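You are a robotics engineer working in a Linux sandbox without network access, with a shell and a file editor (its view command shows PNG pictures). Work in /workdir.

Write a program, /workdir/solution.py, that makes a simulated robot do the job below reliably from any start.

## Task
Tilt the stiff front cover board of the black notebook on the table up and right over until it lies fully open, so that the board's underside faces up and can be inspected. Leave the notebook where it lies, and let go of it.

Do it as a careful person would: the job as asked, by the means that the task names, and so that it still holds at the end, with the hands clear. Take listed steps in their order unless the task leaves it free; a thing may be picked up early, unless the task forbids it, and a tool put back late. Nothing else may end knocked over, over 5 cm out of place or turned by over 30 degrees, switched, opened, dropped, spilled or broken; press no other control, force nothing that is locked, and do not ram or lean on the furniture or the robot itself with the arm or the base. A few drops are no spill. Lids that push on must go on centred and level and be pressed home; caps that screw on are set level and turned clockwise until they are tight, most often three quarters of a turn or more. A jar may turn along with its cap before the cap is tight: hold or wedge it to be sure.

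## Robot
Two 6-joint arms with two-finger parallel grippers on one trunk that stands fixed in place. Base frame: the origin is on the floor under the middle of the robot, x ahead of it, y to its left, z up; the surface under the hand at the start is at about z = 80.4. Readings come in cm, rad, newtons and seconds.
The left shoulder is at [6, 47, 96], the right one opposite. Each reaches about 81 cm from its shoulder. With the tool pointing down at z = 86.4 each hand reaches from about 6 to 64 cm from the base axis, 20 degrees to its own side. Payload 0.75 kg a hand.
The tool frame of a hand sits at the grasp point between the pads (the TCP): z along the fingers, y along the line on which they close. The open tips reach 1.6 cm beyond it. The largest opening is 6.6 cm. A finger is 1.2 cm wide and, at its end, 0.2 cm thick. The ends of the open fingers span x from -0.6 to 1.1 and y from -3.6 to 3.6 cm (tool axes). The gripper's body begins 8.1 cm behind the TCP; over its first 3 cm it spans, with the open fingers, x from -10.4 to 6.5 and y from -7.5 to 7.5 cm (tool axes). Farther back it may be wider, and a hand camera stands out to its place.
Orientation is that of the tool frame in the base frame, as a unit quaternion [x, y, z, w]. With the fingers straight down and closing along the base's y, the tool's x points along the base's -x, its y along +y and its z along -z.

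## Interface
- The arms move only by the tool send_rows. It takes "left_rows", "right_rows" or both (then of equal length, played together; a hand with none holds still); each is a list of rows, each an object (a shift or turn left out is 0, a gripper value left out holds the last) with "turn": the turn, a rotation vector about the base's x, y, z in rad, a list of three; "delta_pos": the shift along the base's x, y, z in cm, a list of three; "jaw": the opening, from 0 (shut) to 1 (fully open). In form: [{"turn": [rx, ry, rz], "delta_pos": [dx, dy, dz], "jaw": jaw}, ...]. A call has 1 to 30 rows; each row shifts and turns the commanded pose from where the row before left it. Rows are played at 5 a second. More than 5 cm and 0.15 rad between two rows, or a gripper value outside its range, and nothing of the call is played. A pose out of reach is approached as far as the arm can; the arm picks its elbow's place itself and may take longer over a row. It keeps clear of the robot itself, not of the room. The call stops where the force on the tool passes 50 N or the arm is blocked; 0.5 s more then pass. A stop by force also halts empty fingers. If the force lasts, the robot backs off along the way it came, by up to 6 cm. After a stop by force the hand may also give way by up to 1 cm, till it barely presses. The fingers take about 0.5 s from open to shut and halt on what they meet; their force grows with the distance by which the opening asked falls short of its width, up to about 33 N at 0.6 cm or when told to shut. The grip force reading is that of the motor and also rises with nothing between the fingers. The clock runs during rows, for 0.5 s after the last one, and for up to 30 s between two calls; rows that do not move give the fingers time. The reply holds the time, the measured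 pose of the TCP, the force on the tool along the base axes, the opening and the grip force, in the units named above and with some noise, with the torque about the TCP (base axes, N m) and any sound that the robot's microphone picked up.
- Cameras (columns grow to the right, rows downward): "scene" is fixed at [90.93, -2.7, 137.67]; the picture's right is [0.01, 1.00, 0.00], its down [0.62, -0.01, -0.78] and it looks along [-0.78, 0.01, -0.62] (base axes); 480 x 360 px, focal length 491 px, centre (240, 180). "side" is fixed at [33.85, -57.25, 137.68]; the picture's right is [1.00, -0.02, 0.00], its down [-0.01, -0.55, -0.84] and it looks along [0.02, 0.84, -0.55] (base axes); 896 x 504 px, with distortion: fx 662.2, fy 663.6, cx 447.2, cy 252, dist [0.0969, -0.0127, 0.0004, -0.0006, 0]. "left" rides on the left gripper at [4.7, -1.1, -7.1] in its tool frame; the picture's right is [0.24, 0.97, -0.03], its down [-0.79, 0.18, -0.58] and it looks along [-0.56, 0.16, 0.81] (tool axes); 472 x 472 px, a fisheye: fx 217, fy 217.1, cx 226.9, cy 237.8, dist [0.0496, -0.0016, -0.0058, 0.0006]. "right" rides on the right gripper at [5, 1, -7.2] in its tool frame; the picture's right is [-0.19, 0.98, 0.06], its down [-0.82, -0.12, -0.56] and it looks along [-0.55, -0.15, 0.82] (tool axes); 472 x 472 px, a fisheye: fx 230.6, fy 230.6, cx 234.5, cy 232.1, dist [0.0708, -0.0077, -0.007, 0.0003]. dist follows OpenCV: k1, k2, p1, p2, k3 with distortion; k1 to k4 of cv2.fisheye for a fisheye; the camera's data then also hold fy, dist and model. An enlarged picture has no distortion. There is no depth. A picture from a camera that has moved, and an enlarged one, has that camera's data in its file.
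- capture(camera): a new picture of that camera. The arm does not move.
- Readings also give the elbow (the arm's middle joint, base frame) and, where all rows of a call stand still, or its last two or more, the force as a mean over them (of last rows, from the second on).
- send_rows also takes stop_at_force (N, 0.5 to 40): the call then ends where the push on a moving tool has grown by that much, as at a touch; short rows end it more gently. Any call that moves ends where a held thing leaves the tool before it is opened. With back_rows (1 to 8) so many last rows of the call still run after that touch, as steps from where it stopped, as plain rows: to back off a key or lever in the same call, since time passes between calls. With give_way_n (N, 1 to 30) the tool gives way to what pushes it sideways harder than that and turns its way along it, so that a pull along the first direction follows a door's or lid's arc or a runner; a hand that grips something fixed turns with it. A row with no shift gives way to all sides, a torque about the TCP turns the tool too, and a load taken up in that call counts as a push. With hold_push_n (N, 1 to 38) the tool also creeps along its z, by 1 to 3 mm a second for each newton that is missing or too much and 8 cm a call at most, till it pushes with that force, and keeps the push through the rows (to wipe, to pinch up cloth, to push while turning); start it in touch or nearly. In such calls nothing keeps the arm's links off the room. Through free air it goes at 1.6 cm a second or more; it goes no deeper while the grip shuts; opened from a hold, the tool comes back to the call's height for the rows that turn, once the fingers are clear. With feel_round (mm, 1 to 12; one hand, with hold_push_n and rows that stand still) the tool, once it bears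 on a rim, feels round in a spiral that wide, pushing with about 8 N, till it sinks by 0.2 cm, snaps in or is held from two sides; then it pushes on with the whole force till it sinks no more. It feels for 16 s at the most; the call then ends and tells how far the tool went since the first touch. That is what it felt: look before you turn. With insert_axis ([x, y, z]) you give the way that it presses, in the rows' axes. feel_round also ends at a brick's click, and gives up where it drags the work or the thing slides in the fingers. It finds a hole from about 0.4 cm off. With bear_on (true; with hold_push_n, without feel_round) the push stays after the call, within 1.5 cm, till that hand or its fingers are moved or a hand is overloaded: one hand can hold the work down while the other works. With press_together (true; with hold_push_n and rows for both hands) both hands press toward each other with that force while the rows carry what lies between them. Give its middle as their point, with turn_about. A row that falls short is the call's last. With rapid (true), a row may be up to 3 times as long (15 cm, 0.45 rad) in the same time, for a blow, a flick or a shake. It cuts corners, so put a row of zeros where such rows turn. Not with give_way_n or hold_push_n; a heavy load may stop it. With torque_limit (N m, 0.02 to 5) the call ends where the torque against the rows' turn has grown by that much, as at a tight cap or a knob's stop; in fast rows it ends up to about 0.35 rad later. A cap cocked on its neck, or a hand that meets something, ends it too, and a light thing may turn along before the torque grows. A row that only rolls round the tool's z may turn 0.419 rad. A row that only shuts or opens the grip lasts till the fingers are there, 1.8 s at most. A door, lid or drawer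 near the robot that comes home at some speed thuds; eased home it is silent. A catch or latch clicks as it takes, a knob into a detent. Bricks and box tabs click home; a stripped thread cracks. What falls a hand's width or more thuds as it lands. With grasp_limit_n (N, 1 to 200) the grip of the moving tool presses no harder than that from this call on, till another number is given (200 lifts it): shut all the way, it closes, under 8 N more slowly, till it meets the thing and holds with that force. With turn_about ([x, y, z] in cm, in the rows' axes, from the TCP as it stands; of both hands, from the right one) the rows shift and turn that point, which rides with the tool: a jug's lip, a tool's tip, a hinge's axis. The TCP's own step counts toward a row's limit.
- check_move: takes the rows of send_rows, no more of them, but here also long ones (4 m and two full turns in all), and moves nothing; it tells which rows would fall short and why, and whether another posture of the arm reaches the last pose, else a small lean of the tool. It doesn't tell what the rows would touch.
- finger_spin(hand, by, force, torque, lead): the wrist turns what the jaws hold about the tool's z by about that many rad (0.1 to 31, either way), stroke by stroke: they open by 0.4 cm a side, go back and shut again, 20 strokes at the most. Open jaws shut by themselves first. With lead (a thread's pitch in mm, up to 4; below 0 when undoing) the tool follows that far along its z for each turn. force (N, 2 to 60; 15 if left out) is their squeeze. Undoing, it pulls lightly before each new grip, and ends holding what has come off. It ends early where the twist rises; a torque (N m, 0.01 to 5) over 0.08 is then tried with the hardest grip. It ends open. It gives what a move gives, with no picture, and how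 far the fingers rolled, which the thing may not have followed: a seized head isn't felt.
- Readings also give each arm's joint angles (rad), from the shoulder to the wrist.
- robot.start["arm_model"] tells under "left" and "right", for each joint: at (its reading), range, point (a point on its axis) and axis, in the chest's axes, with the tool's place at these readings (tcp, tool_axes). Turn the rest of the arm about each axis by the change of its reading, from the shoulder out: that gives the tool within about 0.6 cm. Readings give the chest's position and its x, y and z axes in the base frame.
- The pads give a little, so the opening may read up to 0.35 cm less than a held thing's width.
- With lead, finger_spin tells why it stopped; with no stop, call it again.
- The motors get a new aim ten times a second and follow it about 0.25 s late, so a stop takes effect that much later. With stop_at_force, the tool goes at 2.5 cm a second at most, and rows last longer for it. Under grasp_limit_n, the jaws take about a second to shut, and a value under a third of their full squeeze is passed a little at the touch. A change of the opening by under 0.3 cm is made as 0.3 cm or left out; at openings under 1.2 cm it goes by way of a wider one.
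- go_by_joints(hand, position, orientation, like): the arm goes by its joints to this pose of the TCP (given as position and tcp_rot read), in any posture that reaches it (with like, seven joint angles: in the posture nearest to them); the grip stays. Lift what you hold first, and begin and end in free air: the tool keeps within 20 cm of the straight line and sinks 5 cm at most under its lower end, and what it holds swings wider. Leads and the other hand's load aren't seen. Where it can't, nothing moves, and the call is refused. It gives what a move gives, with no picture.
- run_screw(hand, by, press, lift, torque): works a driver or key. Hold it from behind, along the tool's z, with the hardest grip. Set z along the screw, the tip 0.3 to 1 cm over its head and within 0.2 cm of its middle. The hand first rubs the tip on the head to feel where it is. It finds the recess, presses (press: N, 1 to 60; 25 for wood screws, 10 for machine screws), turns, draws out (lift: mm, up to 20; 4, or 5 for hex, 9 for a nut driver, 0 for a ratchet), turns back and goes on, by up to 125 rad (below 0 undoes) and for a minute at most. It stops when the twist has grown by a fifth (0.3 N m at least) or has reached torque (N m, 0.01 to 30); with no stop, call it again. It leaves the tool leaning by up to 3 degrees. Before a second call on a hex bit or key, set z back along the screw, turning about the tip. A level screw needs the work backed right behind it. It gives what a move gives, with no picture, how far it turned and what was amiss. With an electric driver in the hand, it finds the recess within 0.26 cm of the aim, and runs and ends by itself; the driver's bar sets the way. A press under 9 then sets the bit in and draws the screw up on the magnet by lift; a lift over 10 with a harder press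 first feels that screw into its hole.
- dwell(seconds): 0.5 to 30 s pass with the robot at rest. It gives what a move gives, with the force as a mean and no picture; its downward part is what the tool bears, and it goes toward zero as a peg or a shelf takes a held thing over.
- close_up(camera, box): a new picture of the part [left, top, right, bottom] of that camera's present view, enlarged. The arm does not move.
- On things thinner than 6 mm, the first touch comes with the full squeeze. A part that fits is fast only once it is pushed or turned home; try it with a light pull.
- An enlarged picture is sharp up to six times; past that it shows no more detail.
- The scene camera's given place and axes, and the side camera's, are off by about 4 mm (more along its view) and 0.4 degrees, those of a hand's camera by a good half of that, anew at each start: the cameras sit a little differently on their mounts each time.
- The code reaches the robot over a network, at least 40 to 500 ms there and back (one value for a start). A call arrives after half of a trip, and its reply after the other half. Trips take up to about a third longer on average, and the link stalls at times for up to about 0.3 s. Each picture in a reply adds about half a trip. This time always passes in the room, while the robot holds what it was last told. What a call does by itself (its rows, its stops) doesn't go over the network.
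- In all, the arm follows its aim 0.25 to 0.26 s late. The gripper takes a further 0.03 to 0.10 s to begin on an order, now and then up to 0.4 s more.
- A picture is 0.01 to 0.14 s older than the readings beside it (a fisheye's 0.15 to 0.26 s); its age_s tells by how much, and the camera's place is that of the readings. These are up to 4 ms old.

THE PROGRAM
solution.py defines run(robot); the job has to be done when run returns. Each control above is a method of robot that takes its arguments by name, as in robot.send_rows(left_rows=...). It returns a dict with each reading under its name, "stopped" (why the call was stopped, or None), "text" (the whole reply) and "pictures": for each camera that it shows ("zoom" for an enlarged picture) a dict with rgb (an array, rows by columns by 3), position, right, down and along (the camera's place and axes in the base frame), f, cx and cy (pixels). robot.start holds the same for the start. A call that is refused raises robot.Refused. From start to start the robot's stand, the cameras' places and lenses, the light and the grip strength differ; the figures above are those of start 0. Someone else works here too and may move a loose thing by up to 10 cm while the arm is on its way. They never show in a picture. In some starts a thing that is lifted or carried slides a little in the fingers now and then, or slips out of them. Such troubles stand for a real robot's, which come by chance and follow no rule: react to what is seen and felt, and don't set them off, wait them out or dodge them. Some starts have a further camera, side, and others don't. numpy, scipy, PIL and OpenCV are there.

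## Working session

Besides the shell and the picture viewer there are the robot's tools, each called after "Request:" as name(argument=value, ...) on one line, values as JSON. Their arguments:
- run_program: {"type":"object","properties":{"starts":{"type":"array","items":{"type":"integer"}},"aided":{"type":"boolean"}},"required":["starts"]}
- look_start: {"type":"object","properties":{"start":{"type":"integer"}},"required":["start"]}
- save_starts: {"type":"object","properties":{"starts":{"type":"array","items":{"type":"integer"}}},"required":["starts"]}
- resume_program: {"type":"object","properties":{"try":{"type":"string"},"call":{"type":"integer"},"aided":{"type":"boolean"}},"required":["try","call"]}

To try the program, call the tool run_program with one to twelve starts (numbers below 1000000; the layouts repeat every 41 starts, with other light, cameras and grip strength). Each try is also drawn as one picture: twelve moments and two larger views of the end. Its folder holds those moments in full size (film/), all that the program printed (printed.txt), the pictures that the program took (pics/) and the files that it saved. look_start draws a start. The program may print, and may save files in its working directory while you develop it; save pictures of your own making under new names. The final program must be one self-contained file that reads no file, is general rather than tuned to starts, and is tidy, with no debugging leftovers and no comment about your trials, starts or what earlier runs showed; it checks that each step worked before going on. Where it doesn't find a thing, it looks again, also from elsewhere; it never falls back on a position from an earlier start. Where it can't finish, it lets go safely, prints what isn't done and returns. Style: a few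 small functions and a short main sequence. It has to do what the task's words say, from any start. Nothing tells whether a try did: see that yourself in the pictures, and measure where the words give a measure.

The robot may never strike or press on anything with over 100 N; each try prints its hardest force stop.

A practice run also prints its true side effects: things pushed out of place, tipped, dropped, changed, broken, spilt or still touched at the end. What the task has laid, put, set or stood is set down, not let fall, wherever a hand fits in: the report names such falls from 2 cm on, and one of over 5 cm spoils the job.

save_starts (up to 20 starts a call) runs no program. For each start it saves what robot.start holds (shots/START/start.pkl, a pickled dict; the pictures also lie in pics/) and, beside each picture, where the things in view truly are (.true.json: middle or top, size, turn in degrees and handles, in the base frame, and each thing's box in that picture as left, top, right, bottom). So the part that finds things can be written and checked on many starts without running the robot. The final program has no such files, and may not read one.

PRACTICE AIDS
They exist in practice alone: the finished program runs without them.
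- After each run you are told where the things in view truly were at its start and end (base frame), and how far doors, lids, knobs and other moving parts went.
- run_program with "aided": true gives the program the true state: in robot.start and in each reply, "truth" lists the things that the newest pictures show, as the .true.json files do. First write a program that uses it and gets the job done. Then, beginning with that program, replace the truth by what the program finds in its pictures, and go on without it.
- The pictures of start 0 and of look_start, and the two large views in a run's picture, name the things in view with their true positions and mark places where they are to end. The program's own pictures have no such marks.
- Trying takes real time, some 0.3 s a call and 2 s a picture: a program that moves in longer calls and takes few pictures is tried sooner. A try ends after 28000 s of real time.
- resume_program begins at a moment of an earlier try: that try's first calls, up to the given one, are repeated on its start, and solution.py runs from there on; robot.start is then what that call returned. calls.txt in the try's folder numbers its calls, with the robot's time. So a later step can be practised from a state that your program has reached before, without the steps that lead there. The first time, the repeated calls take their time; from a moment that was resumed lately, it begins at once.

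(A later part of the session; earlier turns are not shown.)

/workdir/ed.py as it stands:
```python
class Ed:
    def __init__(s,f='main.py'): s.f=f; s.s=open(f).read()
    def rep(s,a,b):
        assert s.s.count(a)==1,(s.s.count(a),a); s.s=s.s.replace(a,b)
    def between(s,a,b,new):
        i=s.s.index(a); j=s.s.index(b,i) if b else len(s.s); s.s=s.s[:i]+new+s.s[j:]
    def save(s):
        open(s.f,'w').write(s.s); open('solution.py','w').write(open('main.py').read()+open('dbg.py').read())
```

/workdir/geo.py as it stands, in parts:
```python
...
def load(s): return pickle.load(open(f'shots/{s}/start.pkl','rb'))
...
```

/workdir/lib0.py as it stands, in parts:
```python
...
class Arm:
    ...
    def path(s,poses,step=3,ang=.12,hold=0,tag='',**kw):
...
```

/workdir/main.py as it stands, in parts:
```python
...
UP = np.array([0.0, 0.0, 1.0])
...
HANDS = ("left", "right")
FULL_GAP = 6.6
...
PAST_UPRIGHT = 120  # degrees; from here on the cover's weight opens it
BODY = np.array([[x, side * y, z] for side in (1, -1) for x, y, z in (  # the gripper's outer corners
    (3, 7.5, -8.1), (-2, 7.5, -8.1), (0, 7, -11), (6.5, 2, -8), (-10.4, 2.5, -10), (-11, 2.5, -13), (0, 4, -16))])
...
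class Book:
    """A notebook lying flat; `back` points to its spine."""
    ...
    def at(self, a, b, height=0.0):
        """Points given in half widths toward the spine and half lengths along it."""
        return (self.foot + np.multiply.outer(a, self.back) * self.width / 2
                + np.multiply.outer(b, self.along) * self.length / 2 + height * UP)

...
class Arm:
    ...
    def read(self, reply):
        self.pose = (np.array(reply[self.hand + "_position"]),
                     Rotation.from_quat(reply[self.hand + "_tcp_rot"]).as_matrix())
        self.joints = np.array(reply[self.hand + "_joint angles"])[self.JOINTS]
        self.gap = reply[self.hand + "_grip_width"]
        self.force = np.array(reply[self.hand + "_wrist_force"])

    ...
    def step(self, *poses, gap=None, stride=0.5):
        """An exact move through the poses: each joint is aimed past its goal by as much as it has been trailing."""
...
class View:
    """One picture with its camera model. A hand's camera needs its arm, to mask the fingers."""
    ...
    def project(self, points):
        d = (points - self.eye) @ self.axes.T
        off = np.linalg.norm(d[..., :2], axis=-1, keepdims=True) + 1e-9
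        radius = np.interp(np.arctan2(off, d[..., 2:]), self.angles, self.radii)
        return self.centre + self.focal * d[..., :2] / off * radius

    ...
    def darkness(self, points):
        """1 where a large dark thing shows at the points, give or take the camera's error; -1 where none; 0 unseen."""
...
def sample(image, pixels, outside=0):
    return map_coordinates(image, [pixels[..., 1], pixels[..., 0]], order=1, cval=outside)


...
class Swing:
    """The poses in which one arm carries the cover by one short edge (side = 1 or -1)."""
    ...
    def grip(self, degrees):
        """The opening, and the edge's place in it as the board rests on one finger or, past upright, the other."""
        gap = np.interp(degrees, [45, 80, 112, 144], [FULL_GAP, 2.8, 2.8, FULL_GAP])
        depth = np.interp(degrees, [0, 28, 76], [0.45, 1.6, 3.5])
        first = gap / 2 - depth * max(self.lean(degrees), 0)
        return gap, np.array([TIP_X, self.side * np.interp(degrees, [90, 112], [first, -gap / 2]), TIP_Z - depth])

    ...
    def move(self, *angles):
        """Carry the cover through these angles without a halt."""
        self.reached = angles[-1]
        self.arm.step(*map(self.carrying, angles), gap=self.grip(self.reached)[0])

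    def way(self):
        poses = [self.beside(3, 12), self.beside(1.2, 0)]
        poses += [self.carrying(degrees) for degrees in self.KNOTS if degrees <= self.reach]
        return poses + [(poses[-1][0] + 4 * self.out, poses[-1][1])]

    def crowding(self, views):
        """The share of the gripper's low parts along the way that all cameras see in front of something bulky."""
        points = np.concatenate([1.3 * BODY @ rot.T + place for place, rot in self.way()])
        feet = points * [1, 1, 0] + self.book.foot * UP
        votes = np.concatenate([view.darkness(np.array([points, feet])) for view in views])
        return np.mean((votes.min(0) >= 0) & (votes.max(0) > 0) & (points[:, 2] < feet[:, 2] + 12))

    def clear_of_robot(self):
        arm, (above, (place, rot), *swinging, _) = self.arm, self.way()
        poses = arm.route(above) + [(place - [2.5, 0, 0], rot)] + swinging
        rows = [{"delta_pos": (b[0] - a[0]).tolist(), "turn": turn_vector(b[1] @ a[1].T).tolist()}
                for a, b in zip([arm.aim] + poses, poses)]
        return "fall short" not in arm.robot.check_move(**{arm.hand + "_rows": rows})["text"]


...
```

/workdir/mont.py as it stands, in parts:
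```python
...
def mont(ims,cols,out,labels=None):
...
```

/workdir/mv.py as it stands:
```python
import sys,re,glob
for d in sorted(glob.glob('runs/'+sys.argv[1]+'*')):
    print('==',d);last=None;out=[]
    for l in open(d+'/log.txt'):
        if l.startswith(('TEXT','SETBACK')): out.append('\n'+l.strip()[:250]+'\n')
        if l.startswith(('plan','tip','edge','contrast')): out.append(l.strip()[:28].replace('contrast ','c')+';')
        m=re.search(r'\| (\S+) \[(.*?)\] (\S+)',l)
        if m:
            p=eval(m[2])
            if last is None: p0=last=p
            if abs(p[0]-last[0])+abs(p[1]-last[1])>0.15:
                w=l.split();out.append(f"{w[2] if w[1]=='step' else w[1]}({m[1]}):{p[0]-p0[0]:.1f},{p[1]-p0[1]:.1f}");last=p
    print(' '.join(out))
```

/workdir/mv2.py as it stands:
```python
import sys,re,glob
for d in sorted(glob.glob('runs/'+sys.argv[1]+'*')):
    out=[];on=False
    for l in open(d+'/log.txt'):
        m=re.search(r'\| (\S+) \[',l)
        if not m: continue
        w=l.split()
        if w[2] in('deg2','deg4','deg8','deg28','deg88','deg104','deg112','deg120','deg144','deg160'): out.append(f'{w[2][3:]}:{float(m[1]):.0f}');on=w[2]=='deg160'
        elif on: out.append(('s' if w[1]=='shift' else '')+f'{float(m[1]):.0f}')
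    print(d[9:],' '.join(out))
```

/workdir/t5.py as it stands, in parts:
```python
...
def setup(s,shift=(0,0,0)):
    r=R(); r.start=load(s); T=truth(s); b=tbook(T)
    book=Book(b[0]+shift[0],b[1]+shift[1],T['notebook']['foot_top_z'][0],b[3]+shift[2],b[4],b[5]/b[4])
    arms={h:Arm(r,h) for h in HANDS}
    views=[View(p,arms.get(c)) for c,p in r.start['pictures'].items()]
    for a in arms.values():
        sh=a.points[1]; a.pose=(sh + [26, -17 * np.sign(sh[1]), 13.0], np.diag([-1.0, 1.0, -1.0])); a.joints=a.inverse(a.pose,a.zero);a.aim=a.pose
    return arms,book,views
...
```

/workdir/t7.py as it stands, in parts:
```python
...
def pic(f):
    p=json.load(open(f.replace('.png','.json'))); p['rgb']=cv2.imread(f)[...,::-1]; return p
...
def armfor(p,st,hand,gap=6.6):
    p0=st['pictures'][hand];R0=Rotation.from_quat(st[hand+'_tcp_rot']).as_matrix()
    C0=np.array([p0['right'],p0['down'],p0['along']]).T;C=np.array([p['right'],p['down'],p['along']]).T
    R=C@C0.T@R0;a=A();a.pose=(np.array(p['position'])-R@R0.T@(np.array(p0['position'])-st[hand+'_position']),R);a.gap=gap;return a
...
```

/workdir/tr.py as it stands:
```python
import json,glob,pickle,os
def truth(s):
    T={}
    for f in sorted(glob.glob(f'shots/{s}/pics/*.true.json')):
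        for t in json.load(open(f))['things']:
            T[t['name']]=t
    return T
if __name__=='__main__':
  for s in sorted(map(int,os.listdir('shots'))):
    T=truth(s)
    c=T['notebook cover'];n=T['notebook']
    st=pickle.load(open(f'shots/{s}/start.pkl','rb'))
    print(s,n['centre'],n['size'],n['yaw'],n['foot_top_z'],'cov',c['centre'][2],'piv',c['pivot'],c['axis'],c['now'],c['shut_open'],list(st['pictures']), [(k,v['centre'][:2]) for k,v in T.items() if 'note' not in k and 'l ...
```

```bash
cd /workdir && python mv.py 024 | cut -c1-600; python mv2.py 024 | cut -c1-150
```

```text
== runs/024_start125
plan left 1 1.36 0 [0.7  0.7; tip [ 0.21 -0.2  -0.27]; edge -0.04; deg28(22.8):0.0,-0.5 c48 4.01; deg128(125.0):0.0,-0.8 deg136(132.6):0.1,-1.3 deg144(148.7):-0.4,-1.9 deg160(164.3):-0.3,-2.1 c160 4.72; deg166(175.7):-0.6,-2.4 deg166(179.9):-1.0,-2.7 c180 3.37; c180 0.0; c180 0.0; c180 3.25;
== runs/024_start166
plan left -1 0.1 0 [0.7  0.7; tip [-0.15 -0.06  0.22]; edge -0.44; deg28(25.9):0.0,0.2 c48 3.51; 
SETBACK the left arm was held up
 
TEXT stopped in row 4 (left hand): the force on the tool passed its limit at 50 N (the readings are from after the stop); the commanded pose is now the measured one ["left joints allow a turn about the tool's z of: [0.873, -5.236]", 'stops so far: 1,
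 
SETBACK the left arm was held up
 c180 3.92; c180 0.0; c180 0.0; c180 2.94;
== runs/024_start2
plan left 1 1.43 0 [0.71 0.7; tip [ 0.06 -0.06 -0.07]; edge -0.02; deg28(27.8):0.0,-0.3 c48 4.31; deg136(138.8):0.0,-0.6 deg144(147.1):-0.1,-1.1 deg152(152.8):0.0,-1.2 c160 4.41; deg166(170.3):-0.1,-1.4 shift(172.9):-0.2,-1.5 deg166(172.9):-0.2,-1.7 c180 3.31; c180 0.0; c180 0.0; c180 4.27;
== runs/024_start207
plan left 1 1.42 0 [0.7  0.7; tip [ 0.12 -0.13  0.04]; edge -0.04; deg28(28.0):0.0,-0.4 c48 4.52; deg112(115.8):-0.1,-0.5 deg136(144.0):-0.2,-1.2 deg144(151.6):-0.2,-1.5 deg160(168.1):-0.3,-1.8 c160 4.56; shift(175.4):-0.4,-1.9 
TEXT None ['left hand out of reach, approached as far as the arm can: row 1 (row 1: joint 2 at its end (1 is at the shoulder); short by 0.5 cm and 0.017 rad)', "left joints allow a turn about the tool's z of: [5.585, -0.349]"]
 
SETBACK the left arm was held up
 c180 3.36; c180 0.0; c180 0.0; c180 4.17;
== runs/024_start248
plan left -1 0.11 0 [0.7  0.; tip [0.19 0.08 0.17]; edge -0.44; deg28(27.4):-0.1,0.2 c48 4.06; deg136(134.0):0.0,0.3 
SETBACK the left arm was held up
 
SETBACK the left arm was held up
 c180 3.47; c180 0.0; c180 2.91; c180 3.93;
== runs/024_start289
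plan left 1 1.42 0 [0.7  0.7; tip [-0.25  0.22  0.46]; edge -0.06; deg28(24.9):0.0,-0.3 c48 3.71; deg144(150.8):0.1,-0.8 deg160(168.0):0.1,-1.0 c160 3.94; deg166(179.9):0.0,-1.3 c180 2.95; c180 0.0; c180 0.0; c180 3.5;
== runs/024_start37
plan left 1 0.29 0 [0.7  0.7; tip [ 0.15 -0.14  0.01]; edge -0.04; deg28(29.6):-0.1,-0.4 c48 5.16; deg136(135.0):-0.2,-0.5 deg144(143.1):-0.2,-0.7 deg152(154.6):-0.3,-0.8 c160 4.91; shift(171.8):-0.4,-0.9 deg166(170.9):-0.5,-1.0 deg166(179.1):-0.6,-0.9 c180 3.99; c180 2.67; c180 1.0; c180 3.76;
== runs/024_start84
plan left 1 1.37 0 [0.7  0.7; tip [ 0.35 -0.37  0.02]; edge 0.0; deg28(27.0):-0.1,-0.3 c48 3.62; deg128(128.4):-0.3,-0.7 deg136(139.8):-0.5,-1.3 deg144(146.5):-0.5,-1.8 deg152(152.7):-0.4,-2.0 c160 3.88; deg166(172.3):-0.9,-2.5 c180 4.13; c180 0.0; c180 0.0; c180 3.45;
start125 28:23 88:84 104:101 112:109 120:118 144:149 160:164 176 s176 s176 s177 s177 s177 s177 s177 s177 s174 180 180 180 180 180 180 180
start166 28:26 88:89 104:110 112:114 120:122 144:138 160:144 160:143 160:146 160:180 160:180 180
start2 28:28 88:89 104:110 112:114 120:122 144:147 160:163 170 s171 s171 s171 s172 s172 s172 s172 s173 s170 s168 s167 173 180 180 180 180 180 180
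start207 28:28 88:90 104:113 112:116 120:124 144:152 160:168 174 s174 s175 s176 s176 s176 s176 s176 s176 s175 s173 180 180 180 180 180 180
start248 28:27 88:90 104:111 112:114 120:122 144:139 160:144 160:143 160:146 160:153 160:180 180
start289 28:25 88:93 104:112 112:115 120:123 144:151 160:168 173 s174 s174 s175 s175 s175 s175 s175 s174 s172 180 180 180 180 180 180 180
start37 28:30 88:82 104:85 112:88 120:92 144:143 160:164 170 s171 s171 s171 s171 s171 s171 s171 s171 s171 s171 s171 s171 s172 s170 171 179 180 180 180
start84 28:27 88:87 104:108 112:111 120:120 144:146 160:162 172 s173 s174 s174 s180 s180 s180 s180 s180 s180 s180 s180 180 180 180 180 180 180 180
```

```bash
cd /workdir && for d in runs/024_*; do echo $d; grep -h "^cand\|^check\|^found" $d/log.txt | cut -c1-220; done; grep -B3 -A3 "held up" runs/024_start207/log.txt | cut -c1-200
```

```text
runs/024_start125
found [39.85 67.56 76.6   0.01 15.83  1.37]
cand left 1 1.36 0.0
cand left -1 0.11 0.118
check every row is in reach
runs/024_start166
found [39.59 68.22 75.61  0.02 15.99  1.37]
cand left 1 1.51 0.038
cand left -1 0.1 0.0
check every row is in reach
runs/024_start2
found [40.19 66.9  75.22  0.01 15.87  1.38]
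cand left 1 1.43 0.004
cand left -1 0.11 0.168
check every row is in reach
runs/024_start207
found [40.02 67.68 76.26  0.02 15.87  1.36]
cand left 1 1.42 0.0
cand left -1 0.11 0.164
check every row is in reach
runs/024_start248
found [40.4  67.16 75.9   0.01 15.92  1.36]
cand left 1 1.43 0.017
cand left -1 0.11 0.0
check every row is in reach
runs/024_start289
found [40.44 67.47 76.74  0.01 15.78  1.38]
cand left 1 1.42 0.0
cand left -1 0.12 0.017
check every row is in reach
runs/024_start37
found [36.59  2.43 73.94  0.03 13.88  1.38]
cand left 1 0.29 0.0
cand left -1 5.65 0.085
cand right -1 0.29 0.181
check every row is in reach
runs/024_start84
found [40.46 66.83 76.16  0.01 15.79  1.37]
cand left 1 1.37 0.0
cand left -1 0.12 0.105
check every row is in reach
131.0 step deg166 err [-0.14 -0.17 -0.04] gap 6.59 F [2.2 1.7 2.8] | 179.9 [48.0, 65.6, 77.6] 178.0 J [-0.834, 1.229, 0.565, 0.983, 1.541, 2.656] lag [-8, -30, 51, 19, -24, -37]
132.5 step deg166 err [-0.19 -0.11 -0.49] gap 6.59 F [ -9.9 -12.2   2.5] | 179.9 [48.0, 65.6, 77.6] 178.0 J [-0.848, 1.234, 0.559, 0.983, 1.52, 2.655] lag [-7, -19, 13, 16, -13, -18]
TEXT None ['left hand out of reach, approached as far as the arm can: row 1 (row 1: joint 2 at its end (1 is at the shoulder); short by 0.5 cm and 0.017 rad)', "left joints allow a turn about the tool
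SETBACK the left arm was held up
143.6 travel left [ 31.99  29.99 109.01] err [ 1.03 -0.03  0.6 ] [ 0.56 -0.1   1.57  0.01  1.72  0.56] | 179.9 [48.0, 65.6, 77.6] None
contrast 180 3.36
contrast 180 0.0
```

```bash
cd /workdir && cat t14.py; cat mont.py; ls runs/024_start166/pics | head -30 | tr '\n' ' '
```

```text
from t5 import *
from t7 import pic,armfor
import glob
from multiprocessing import Pool
def job(d):
    s=int(d.split('start')[1]); ref=s if s<200 else s%41
    arms,book,_=setup(ref)
    L=open(d+'/log.txt').read()
    if 'found' not in L: return d
    book=Book(*map(float,L.split('found [')[1].split(']')[0].split()))
    F=sorted(glob.glob(d+'/pics/*.png'));st=load(ref)
    def V(F): return [View(p:=pic(f),armfor(p,st,c) if (c:=f.split('_')[-1][:-4]) in HANDS else None) for f in F]
    A,B=F[:4],F[-4:] if 'side' in F[-1] else F[-3:]
    ns=lambda F:[f for f in F if 'side' not in f]
    sets=[V(A),V(B),V(ns(B))];sets.append(sets[0]+sets[1])
    S=[Swing(arms['left'],book,1,.7,0),Swing(arms['right' if book.foot[1]<30 else 'left'],book,-1,.7,0)]
    return '%s '%d[5:]+' | '.join('%.1f '%w.strain+' '.join('%3.0f'%(1000*w.crowding(v)) for v in sets) for w in S)
if __name__=='__main__':
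  for l in Pool(2).map(job,sorted(glob.glob('runs/'+sys.argv[1]+'*'))): print(l)
import sys,cv2,numpy as np
def mont(ims,cols,out,labels=None):
    h=max(i.shape[0] for i in ims);w=max(i.shape[1] for i in ims)
    rows=(len(ims)+cols-1)//cols
    M=np.zeros((rows*h,cols*w,3),np.uint8)
    for k,i in enumerate(ims):
        r,c=divmod(k,cols)
        M[r*h:r*h+i.shape[0],c*w:c*w+i.shape[1]]=i
        if labels: cv2.putText(M,str(labels[k]),(c*w+4,r*h+16),0,0.55,(0,255,255),2)
    cv2.imwrite(out,M)
000_left.json 000_left.png 000_right.json 000_right.png 000_scene.json 000_scene.png 000_side.json 000_side.png 001_scene.json 001_scene.png 002_right.json 002_right.png 003_left.json 003_left.png 004_side.json 004_side.png 008_scene.json 008_scene.png 009_right.json 009_right.png 010_left.json 010_left.png 011_side.json 011_side.png 015_scene.json 015_scene.png 016_right.json 016_right.png 017_left.json 017_left.png 
```

```bash
cd /workdir && cat > t17.py <<'EOF'
from t5 import *
from t7 import pic,armfor
from mont import mont
import glob
ims=[]
for d in sys.argv[1:]:
    d='runs/'+d;s=int(d.split('start')[1]); ref=s%41
    arms,book,_=setup(ref);st=load(ref)
    book=Book(*map(float,open(d+'/log.txt').read().split('found [')[1].split(']')[0].split()))
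    w=Swing(arms['right' if book.foot[1]<30 else 'left'],book,-1,.7,0)
    P=np.concatenate([1.3*BODY@rot.T+place for place,rot in w.way()]);P=P[P[:,2]<book.foot[2]+12];Ft=P*[1,1,0]+book.foot*UP
    F=sorted(glob.glob(d+'/pics/*.png'))
    for f in [f for f in F[4:12] if 'right' not in f][1:]:
        c=f.split('_')[-1][:-4];p=pic(f);v=View(p,armfor(p,st,c) if c in HANDS else None)
        i=cv2.imread(f);i[v.rgb[...,1]<.45*v.wood[1],0]=160
        for Q,col in((P,(0,255,0)),(Ft,(0,0,255))):
            for q in v.project(Q): cv2.circle(i,tuple(map(int,q)),2,col,-1)
        ims.append(cv2.resize(i,None,fx=400/i.shape[1],fy=400/i.shape[1],interpolation=cv2.INTER_AREA))
mont(ims,5,'my/z.png')
EOF
python t17.py 024_start166 024_start248 024_start289
```

```text
(no output)
```

View /workdir/my/z.png

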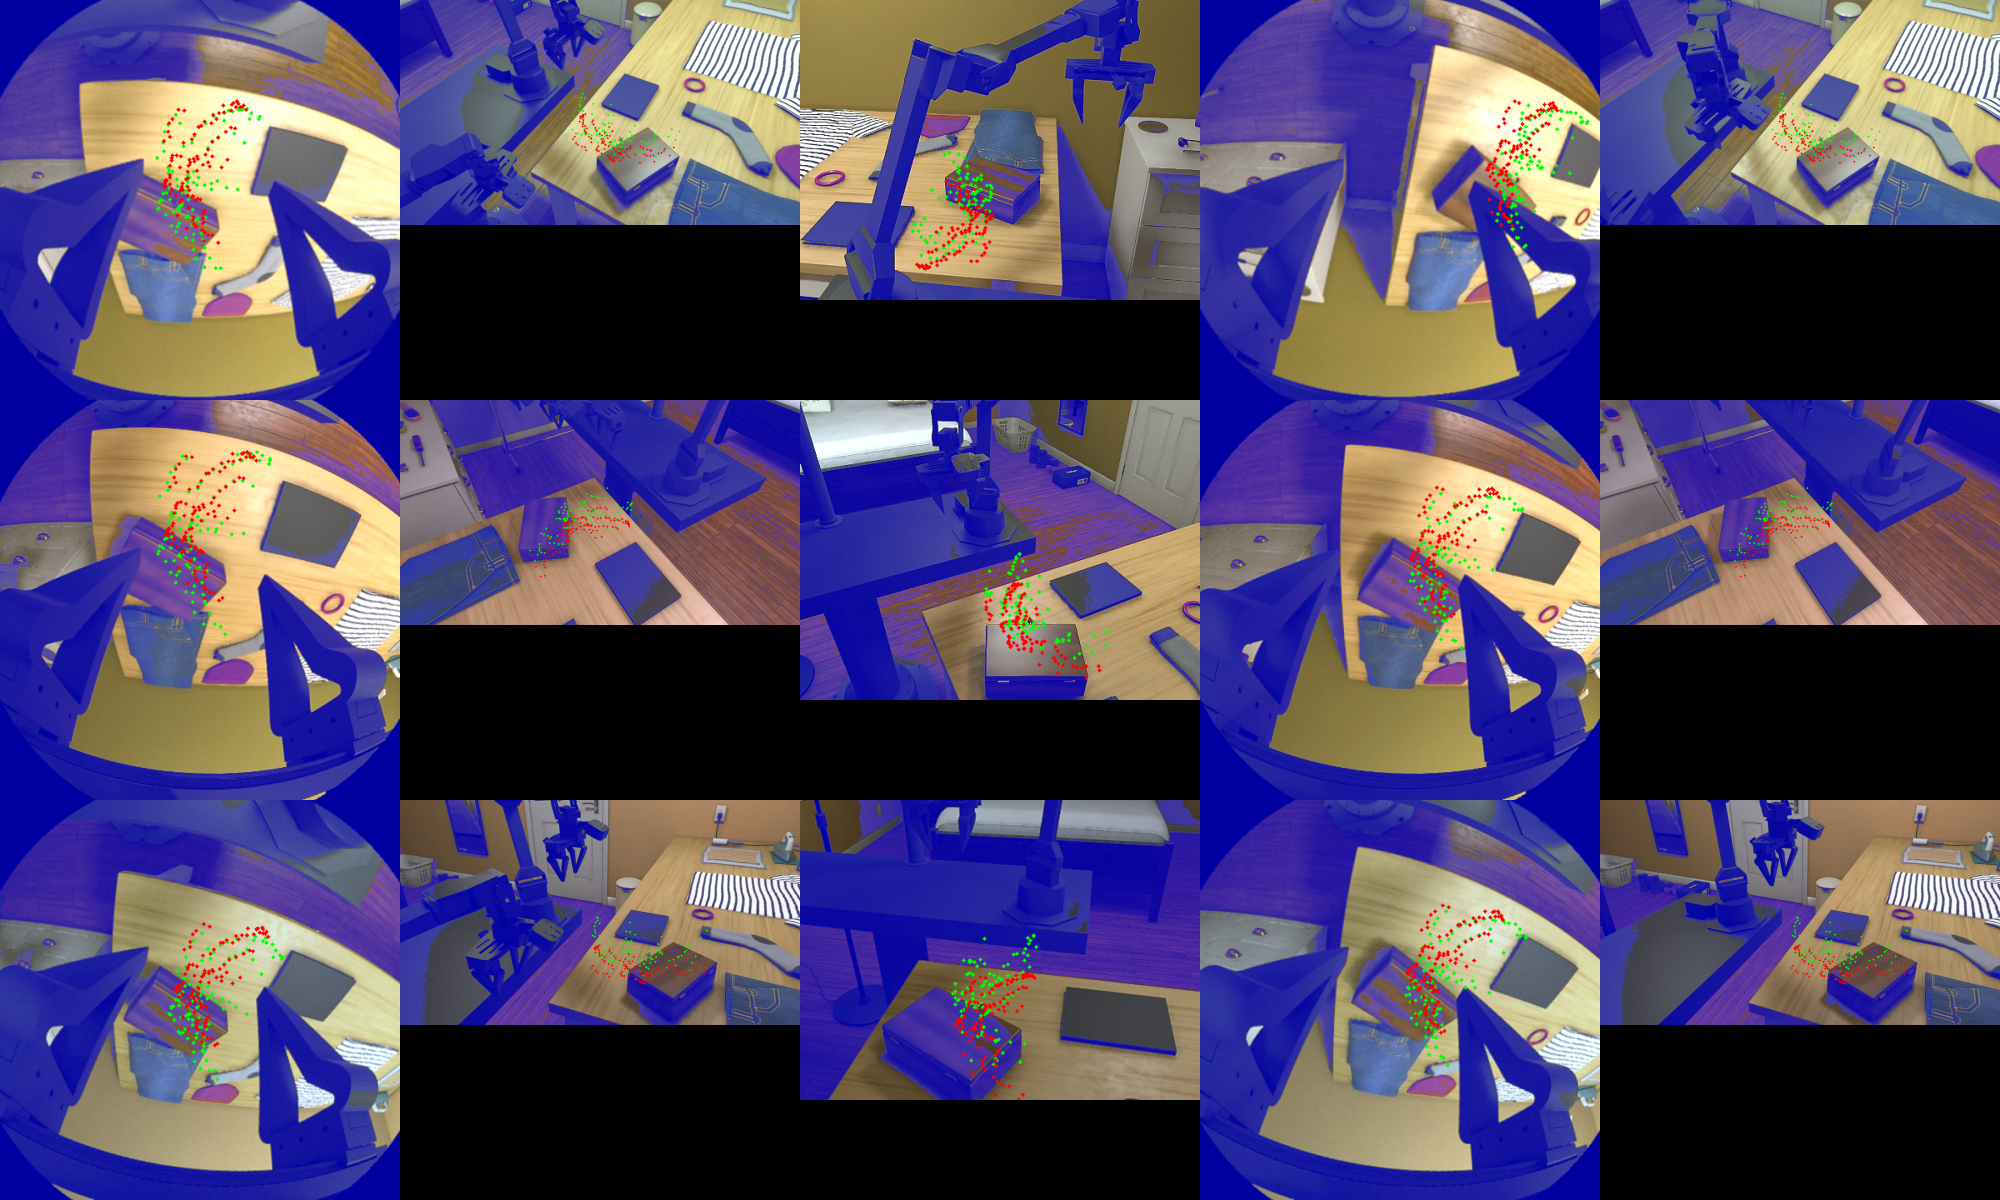

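```bash
cd /workdir && nproc && cat > t18.py <<'EOF'
from t5 import *
from t7 import pic,armfor
import glob,pickle,os
from multiprocessing import Pool
def pts(arms,book):
    out=[]
    for w in (Swing(arms['left'],book,1,.7,0),Swing(arms['right' if book.foot[1]<30 else 'left'],book,-1,.7,0)):
        out.append((w.strain,np.concatenate([1.3*BODY@rot.T+place for place,rot in w.way()])))
    return out
def get(d):
    if d.startswith('shots'):
        arms,book,views=setup(int(d[6:]))
    else:
        s=int(d.split('start')[1]); ref=s%41
        arms,book,_=setup(ref);st=load(ref)
        book=Book(*map(float,open(d+'/log.txt').read().split('found [')[1].split(']')[0].split()))
        F=sorted(glob.glob(d+'/pics/*.png'))[4:12]
        views=[View(p:=pic(f),armfor(p,st,c) if (c:=f.split('_')[-1][:-4]) in HANDS else None) for f in F]
    c='my/pts_'+d.replace('/','_')
    if not os.path.exists(c): pickle.dump(pts(arms,book),open(c,'wb'))
    return book,views,pickle.load(open(c,'rb'))
def clutter(v,points,k,hue,dil):
    def disc(angle): return cv2.getStructuringElement(cv2.MORPH_ELLIPSE, (2 * int(angle * v.focal[0]) + 1,) * 2)
    rays = v.rays(np.indices(v.red.shape).T.swapaxes(0, 1)[..., ::-1])
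    seen = (v.hidden == 0) & (rays @ v.axes[2] > 0.55)
    m=v.rgb[...,1]<k*v.wood[1]
    if hue: m|=v.warmth<hue*(v.wood[0]-v.wood[2])
    dark = cv2.morphologyEx(np.uint8(seen & m), cv2.MORPH_OPEN, disc(0.012))
    dark = cv2.dilate(dark, disc(dil*(0.08 if v.arm else 0.025)))
    return np.round(sample(seen * (2.0 * dark - 1), v.project(points)))
VAR=[(.45,0,1,1),(.45,0,1,.3),(.45,0,.5,.3),(.55,0,.5,.3),(.55,0,.5,.5),(.65,.5,.5,.5),(.65,.5,.5,.8),(.65,.5,1,1),(.65,.5,0,.5)]
def job(d):
    book,views,P=get(d);R=[]
    for k,hue,dil,share in VAR:
        p=np.array([P[0][1],P[1][1]]) if len(P[0][1])==len(P[1][1]) else None
        feet=p*[1,1,0]+book.foot*UP
        votes=np.concatenate([clutter(v,np.array([p,feet]),k,hue,dil) for v in views])
        R.append(((votes.sum(0)>=share*np.abs(votes).sum(0))&(votes.max(0)>0)&(p[...,2]<feet[...,2]+12)).mean(1))
    return np.array(R)
if __name__=='__main__':
    D=sorted(glob.glob('shots/*'))+sorted(glob.glob('runs/02[1-9]*'))
    R=np.array(Pool(4).map(job,D));pickle.dump((D,R),open('my/crowd.pkl','wb'))
    for i,v in enumerate(VAR):
        r=R[:,i];m=r[:,1]-r[:,0];o=np.argsort(m)[:4]
        print(v,'left med %.3f max %.3f | right min %.3f med %.3f |'%(np.median(r[:,0]),r[:,0].max(),r[:,1].min(),np.median(r[:,1])),[(D[k][5:],round(float(m[k]),3)) for k in o])
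EOF
time python t18.py
```

```text
2
(0.45, 0, 1, 1) left med 0.000 max 0.071 | right min 0.000 med 0.155 | [('024_start166', -0.055), ('/166', -0.017), ('024_start248', -0.017), ('/3', -0.008)]
(0.45, 0, 1, 0.3) left med 0.025 max 0.101 | right min 0.004 med 0.206 | [('024_start166', -0.088), ('/28', 0.038), ('/27', 0.05), ('/166', 0.059)]
(0.45, 0, 0.5, 0.3) left med 0.000 max 0.076 | right min 0.000 med 0.172 | [('024_start166', -0.046), ('/42', 0.013), ('/3', 0.013), ('/28', 0.025)]
(0.55, 0, 0.5, 0.3) left med 0.013 max 0.076 | right min 0.025 med 0.193 | [('024_start166', 0.008), ('/27', 0.017), ('/28', 0.025), ('/3', 0.025)]
(0.55, 0, 0.5, 0.5) left med 0.008 max 0.071 | right min 0.013 med 0.176 | [('024_start248', -0.008), ('024_start166', -0.004), ('022_start1', 0.021), ('/3', 0.025)]
(0.65, 0.5, 0.5, 0.5) left med 0.021 max 0.176 | right min 0.038 med 0.193 | [('022_start1', -0.004), ('024_start207', 0.004), ('/42', 0.021), ('022_start42', 0.029)]
(0.65, 0.5, 0.5, 0.8) left med 0.004 max 0.168 | right min 0.017 med 0.164 | [('024_start207', -0.021), ('/1', 0.013), ('022_start42', 0.013), ('/42', 0.013)]
(0.65, 0.5, 1, 1) left med 0.029 max 0.210 | right min 0.050 med 0.206 | [('024_start207', -0.021), ('/42', 0.021), ('022_start42', 0.025), ('022_start1', 0.029)]
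(0.65, 0.5, 0, 0.5) left med 0.000 max 0.067 | right min 0.008 med 0.147 | [('022_start1', -0.034), ('/1', -0.013), ('/42', -0.004), ('022_start42', -0.004)]
real	2m21.210s
user	4m28.482s
sys	0m7.691s
```

```bash
cd /workdir && cat > t19.py <<'EOF'
from t18 import *
VAR=[(.45,0,.5),(.55,0,.5),(.55,0,1),(.65,0,.5),(.65,0,0),(.55,.5,.5)]
def job(d):
    book,views,P=get(d);p=np.array([P[0][1],P[1][1]]);feet=p*[1,1,0]+book.foot*UP
    return np.array([[clutter(v,np.array([p,feet]),*x) for v in views] for x in VAR]),p[...,2]-feet[...,2],(p-book.foot)@book.back/book.width,[P[0][0],P[1][0]]
if __name__=='__main__':
    D=sorted(glob.glob('shots/*'))+sorted(glob.glob('runs/02[1-9]*'))+sorted(glob.glob('runs/017*'))
    pickle.dump((D,VAR,Pool(2).map(job,D)),open('my/votes.pkl','wb'))
EOF
time python t19.py; cat > t20.py <<'EOF'
import pickle,numpy as np,itertools
D,VAR,R=pickle.load(open('my/votes.pkl','rb'));out=[]
for i,v in enumerate(VAR):
  for near,top,(share,net) in itertools.product((-9,-.5,0),(12,99),((0,1),(0,2),(0,3),(.3,1),(.3,2),(.5,1),(.5,2),(.5,3),(-.3,1))):
    r=[]
    for V,h,b,st in R:
        votes=V[i].reshape(-1,*h.shape);s=votes.sum(0);n=np.abs(votes).sum(0)
        r.append(((s>=share*n)&((s+n)/2>net)&(h<top)&(b>near)).mean(1))
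    r=np.array(r);m=r[:,1]-r[:,0];o=np.argsort(m)[:3]
    out.append((np.sort(m)[:3].mean()/(np.sort(r[:,0])[-3:].mean()+.02),f'{v} near{near} top{top} share{share} net{net} left med %.3f max %.3f | right min %.3f med %.3f | '%(np.median(r[:,0]),r[:,0].max(),r[:,1].min(),np.median(r[:,1]))+str([(D[k][5:],round(float(m[k]),3)) for k in o])))
for s,l in sorted(out)[::-1][:14]: print('%.2f'%s,l)
EOF
python t20.py
```

```text
1.29 (0.65, 0, 0.5) near0 top99 share0.5 net1 left med 0.004 max 0.038 | right min 0.059 med 0.290 | [('017_start2037', 0.055), ('/28', 0.063), ('024_start248', 0.084)]
1.16 (0.65, 0, 0.5) near0 top99 share0.3 net2 left med 0.004 max 0.042 | right min 0.063 med 0.315 | [('/1004', 0.059), ('/28', 0.063), ('/9', 0.08)]
1.14 (0.65, 0, 0.5) near0 top99 share0.3 net1 left med 0.008 max 0.059 | right min 0.076 med 0.315 | [('/28', 0.071), ('/27', 0.071), ('017_start2037', 0.092)]
1.10 (0.65, 0, 0.5) near0 top99 share0.5 net2 left med 0.000 max 0.038 | right min 0.055 med 0.277 | [('/1004', 0.055), ('017_start2037', 0.055), ('/28', 0.059)]
0.96 (0.55, 0, 1) near0 top99 share0.5 net2 left med 0.008 max 0.059 | right min 0.076 med 0.311 | [('/28', 0.063), ('024_start248', 0.076), ('017_start2037', 0.08)]
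0.94 (0.55, 0, 1) near0 top99 share0.5 net1 left med 0.008 max 0.063 | right min 0.080 med 0.324 | [('/28', 0.067), ('024_start248', 0.076), ('017_start2037', 0.08)]
0.92 (0.65, 0, 0.5) near0 top12 share0.5 net1 left med 0.000 max 0.021 | right min 0.038 med 0.181 | [('/27', 0.034), ('/28', 0.038), ('017_start2037', 0.042)]
0.92 (0.65, 0, 0.5) near-0.5 top12 share0.5 net2 left med 0.000 max 0.021 | right min 0.034 med 0.181 | [('/1004', 0.034), ('/28', 0.038), ('/27', 0.038)]
0.91 (0.55, 0, 1) near0 top99 share0.3 net2 left med 0.017 max 0.092 | right min 0.097 med 0.340 | [('/28', 0.063), ('/23', 0.101), ('/1004', 0.105)]
0.89 (0.55, 0, 0.5) near0 top99 share0.3 net1 left med 0.004 max 0.055 | right min 0.055 med 0.290 | [('017_start2037', 0.05), ('/28', 0.055), ('/27', 0.071)]
0.89 (0.65, 0, 0.5) near-0.5 top12 share0.5 net1 left med 0.000 max 0.021 | right min 0.038 med 0.181 | [('/27', 0.034), ('/28', 0.038), ('/42', 0.038)]
0.89 (0.65, 0, 0) near0 top99 share0.3 net1 left med 0.000 max 0.025 | right min 0.021 med 0.231 | [('017_start2037', 0.021), ('/28', 0.029), ('/27', 0.059)]
0.85 (0.65, 0, 0.5) near-0.5 top12 share0.3 net2 left med 0.000 max 0.021 | right min 0.034 med 0.181 | [('/1004', 0.034), ('/28', 0.034), ('/27', 0.038)]
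0.85 (0.65, 0, 0.5) near0 top12 share0.3 net1 left med 0.000 max 0.042 | right min 0.038 med 0.189 | [('/27', 0.029), ('/28', 0.034), ('017_start2037', 0.063)]
real	0m57.257s
user	1m17.585s
sys	0m5.488s
```

```bash
cd /workdir && sed -i 's/(-9,-.5,0),(12,99),((0,1),(0,2),(0,3),(.3,1),(.3,2),(.5,1),(.5,2),(.5,3),(-.3,1))/(-.5,-.25),(12,16,20,99),((.3,1),(.5,1))/' t20.py && python t20.py | head -6; for s in 125 84; do grep "deg1[0-6][0-9] " runs/024_start$s/log.txt | head -10 | cut -c1-215 | sed 's/gap [0-9.]* F \[[^]]*\]//'; echo; done; python t5.py 43 | tail -6
```

```text
1.14 (0.65, 0, 0.5) near-0.25 top16 share0.5 net1 left med 0.000 max 0.034 | right min 0.050 med 0.223 | [('017_start2037', 0.05), ('/28', 0.055), ('024_start248', 0.055)]
1.11 (0.65, 0, 0.5) near-0.5 top16 share0.5 net1 left med 0.000 max 0.034 | right min 0.050 med 0.227 | [('024_start248', 0.05), ('017_start2037', 0.05), ('/28', 0.055)]
0.97 (0.65, 0, 0.5) near-0.25 top16 share0.3 net1 left med 0.000 max 0.059 | right min 0.055 med 0.235 | [('/28', 0.05), ('/27', 0.059), ('017_start2037', 0.08)]
0.93 (0.65, 0, 0.5) near-0.5 top16 share0.3 net1 left med 0.004 max 0.059 | right min 0.055 med 0.239 | [('/28', 0.05), ('/27', 0.059), ('017_start2037', 0.08)]
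0.92 (0.65, 0, 0.5) near-0.25 top12 share0.5 net1 left med 0.000 max 0.021 | right min 0.038 med 0.181 | [('/27', 0.034), ('/28', 0.038), ('017_start2037', 0.042)]
0.89 (0.65, 0, 0.5) near-0.5 top12 share0.5 net1 left med 0.000 max 0.021 | right min 0.038 med 0.181 | [('/27', 0.034), ('/28', 0.038), ('/42', 0.038)]
94.6 step deg104 err [0.04 0.09 0.23]  | 101.2 [48.3, 67.0, 77.6] -178.0 J [-0.853, 1.1, 0.66, 0.712, 1.815, 1.218] lag [-4, 0, 10, 18, -8, -7]
96.8 step deg112 err [ 0.05 -0.17 -0.26]  | 109.2 [48.3, 67.0, 77.6] -178.0 J [-0.855, 1.093, 0.744, 0.766, 1.765, 1.37] lag [-8, -43, 13, 20, -11, -12]
98.9 step deg120 err [ 0.07 -0.08 -0.15]  | 118.4 [48.3, 67.0, 77.6] -178.0 J [-0.866, 1.086, 0.81, 0.874, 1.719, 1.546] lag [-8, -43, 12, 20, -8, -10]
100.3 step deg128 err [-0.08  0.05 -0.04]  | 125.0 [48.3, 66.7, 77.6] -179.0 J [-0.869, 1.08, 0.857, 0.951, 1.686, 1.728] lag [-6, -39, 2, 23, -2, -4]
102.5 step deg136 err [0.03 0.09 0.38]  | 132.6 [48.4, 66.2, 77.6] -180.0 J [-0.867, 1.079, 0.894, 1.042, 1.651, 1.922] lag [-1, -37, 14, 21, -11, -12]
104.1 step deg144 err [-0.06 -0.03 -0.28]  | 148.7 [47.9, 65.6, 77.6] 180.0 J [-0.86, 1.075, 0.944, 1.094, 1.59, 2.073] lag [-1, -44, 12, 23, -10, -12]
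105.8 step deg152 err [-0.19 -0.11 -0.18]  | 156.1 [47.9, 65.5, 77.6] 179.0 J [-0.845, 1.075, 0.944, 1.084, 1.538, 2.225] lag [-1, -46, 11, 19, -15, -13]
107.6 step deg160 err [0.38 0.35 0.68]  | 164.3 [48.0, 65.4, 77.6] 179.0 J [-0.826, 1.077, 0.908, 1.058, 1.475, 2.379] lag [-1, -48, 8, 14, -18, -17]
109.8 step deg166 err [ 0.05  0.03 -0.01]  | 175.7 [47.7, 65.1, 77.6] 179.0 J [-0.808, 1.077, 0.925, 1.009, 1.422, 2.48] lag [-1, -49, 13, 14, -13, -10]
122.0 step deg166 err [-0.27 -0.41 -0.03]  | 179.9 [47.3, 64.8, 77.6] 179.0 J [-0.815, 1.098, 0.873, 1.002, 1.471, 2.508] lag [-7, -3, 0, 11, -10, -13]

81.3 step deg104 err [-0.05  0.04  0.24]  | 107.9 [48.3, 67.2, 77.6] -178.0 J [-0.846, 1.126, 0.6, 0.714, 1.843, 1.251] lag [-3, -37, 1, 19, -5, -4]
82.7 step deg112 err [ 0.06 -0.11 -0.01]  | 111.2 [48.3, 67.1, 77.6] -178.0 J [-0.85, 1.105, 0.705, 0.771, 1.777, 1.393] lag [-5, -43, 5, 18, -8, -6]
84.3 step deg120 err [ 0.1  -0.02  0.05]  | 119.6 [48.3, 67.1, 77.6] -179.0 J [-0.86, 1.101, 0.766, 0.876, 1.735, 1.574] lag [-6, -51, 22, 17, -16, -12]
85.6 step deg128 err [-0.    0.08 -0.07]  | 128.4 [48.1, 66.8, 77.6] -179.0 J [-0.862, 1.094, 0.822, 0.953, 1.693, 1.754] lag [-4, -49, 17, 18, -12, -9]
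87.5 step deg136 err [-0.03  0.04 -0.16]  | 139.8 [47.9, 66.2, 77.6] -180.0 J [-0.86, 1.086, 0.885, 1.037, 1.641, 1.941] lag [0, -50, 16, 22, -9, -14]
88.8 step deg144 err [-0.08  0.02 -0.08]  | 146.5 [47.9, 65.7, 77.6] 179.0 J [-0.853, 1.073, 0.932, 1.093, 1.587, 2.087] lag [1, -54, 23, 22, -18, -12]
90.2 step deg152 err [-0.07  0.01  0.19]  | 152.7 [48.0, 65.5, 77.6] 179.0 J [-0.838, 1.07, 0.935, 1.094, 1.529, 2.243] lag [2, -52, 18, 20, -20, -12]
92.1 step deg160 err [0.64 0.61 1.11]  | 162.4 [48.0, 65.5, 77.6] 178.0 J [-0.817, 1.068, 0.894, 1.056, 1.457, 2.389] lag [0, -49, 7, 12, -14, -9]
94.2 step deg166 err [0.1  0.15 0.56]  | 172.3 [47.5, 65.0, 77.6] 178.0 J [-0.799, 1.068, 0.908, 1.004, 1.422, 2.512] lag [1, -46, 34, 17, -25, -19]
106.8 step deg166 err [-0.14 -0.4  -0.38]  | 179.9 [47.5, 64.9, 77.6] 178.0 J [-0.803, 1.103, 0.838, 0.997, 1.482, 2.548] lag [-6, -11, 17, 11, -18, -17]

    92 rad 0.67 dip 47 slant 15 obl 12 twist -4 room 10.3 [-0.83  1.09  0.6   0.65  1.85  1.01]
    108 rad 0.50 dip 44 slant 18 obl 25 twist -7 room 6.6 [-0.83  1.1   0.69  0.69  1.76  1.26]
    124 rad 0.48 dip 32 slant 27 obl 38 twist 1 room 3.9 [-0.86  1.1   0.81  0.91  1.68  1.64]
    140 rad 0.46 dip 25 slant 34 obl 41 twist 13 room 3.8 [-0.85  1.1   0.89  1.07  1.6   2.01]
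    156 rad 0.46 dip 29 slant 38 obl 41 twist 18 room 2.9 [-0.82  1.1   0.9   1.06  1.49  2.31]
    172 rad 0.46 dip 39 slant 40 obl 44 twist 22 room 2.5 [-0.77  1.1   0.88  0.92  1.36  2.61]
```

```bash
cd /workdir && cat > e6.py <<'EOF'
from ed import Ed
e=Ed()
e.between('    def move(self, *angles):','    def way(', '''    def move(self, degrees):
        """Carry the cover on to this angle without a halt."""
        angles = np.linspace(self.reached, degrees, 2 + abs(degrees - self.reached) // 9)[1:]
        self.reached = degrees
        self.arm.step(*map(self.carrying, angles), gap=self.grip(degrees)[0])

''')
e.rep('swing.move(0, 7, 14, 21, 28)','swing.move(28)')
e.rep('[degrees for degrees in range(56, 161, 8) if degrees <= swing.reach]','[*range(56, PAST_UPRIGHT + 1, 8), min(swing.reach, 160)]')
e.rep('[45, 80, 112, 144], [FULL_GAP, 2.8, 2.8, FULL_GAP]','[45, 80, 112, 120, 160], [FULL_GAP, 2.8, 2.8, 3.8, FULL_GAP]')
e.rep('self.rgb[..., 1] < 0.45 * self.wood[1])), cv2.MORPH_OPEN','self.rgb[..., 1] < 0.65 * self.wood[1])), cv2.MORPH_OPEN')
e.rep('disc(0.08 if self.arm else 0.025)','disc(0.04 if self.arm else 0.0125)')
e.between('    def crowding(self, views):','    def clear_of_robot(', '''    def crowding(self, views):
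        """The share of the gripper's way, low over the table, that most cameras see in front of something bulky."""
        points = np.concatenate([1.3 * BODY @ rot.T + place for place, rot in self.way()])
        feet = points * [1, 1, 0] + self.book.foot * UP
        low = (points[:, 2] < feet[:, 2] + 16) & ((feet - self.book.at(-1, 0)) @ self.book.back > 0)
        votes = np.concatenate([view.darkness(np.array([points, feet])) for view in views])
        return np.mean(low & ((votes > 0).sum(0) >= np.maximum(2, 3 * (votes < 0).sum(0))))

''')
e.save()
EOF
python e6.py; python t5.py 166 | head -1
```

```text
166 [40.4  67.4  76.4   0.01 15.9   1.36] l+1 1.4 0.000 | l-1 0.1 0.181 | r+1 601.1 0.196 | r-1 409.8 0.018 t 3.0
```

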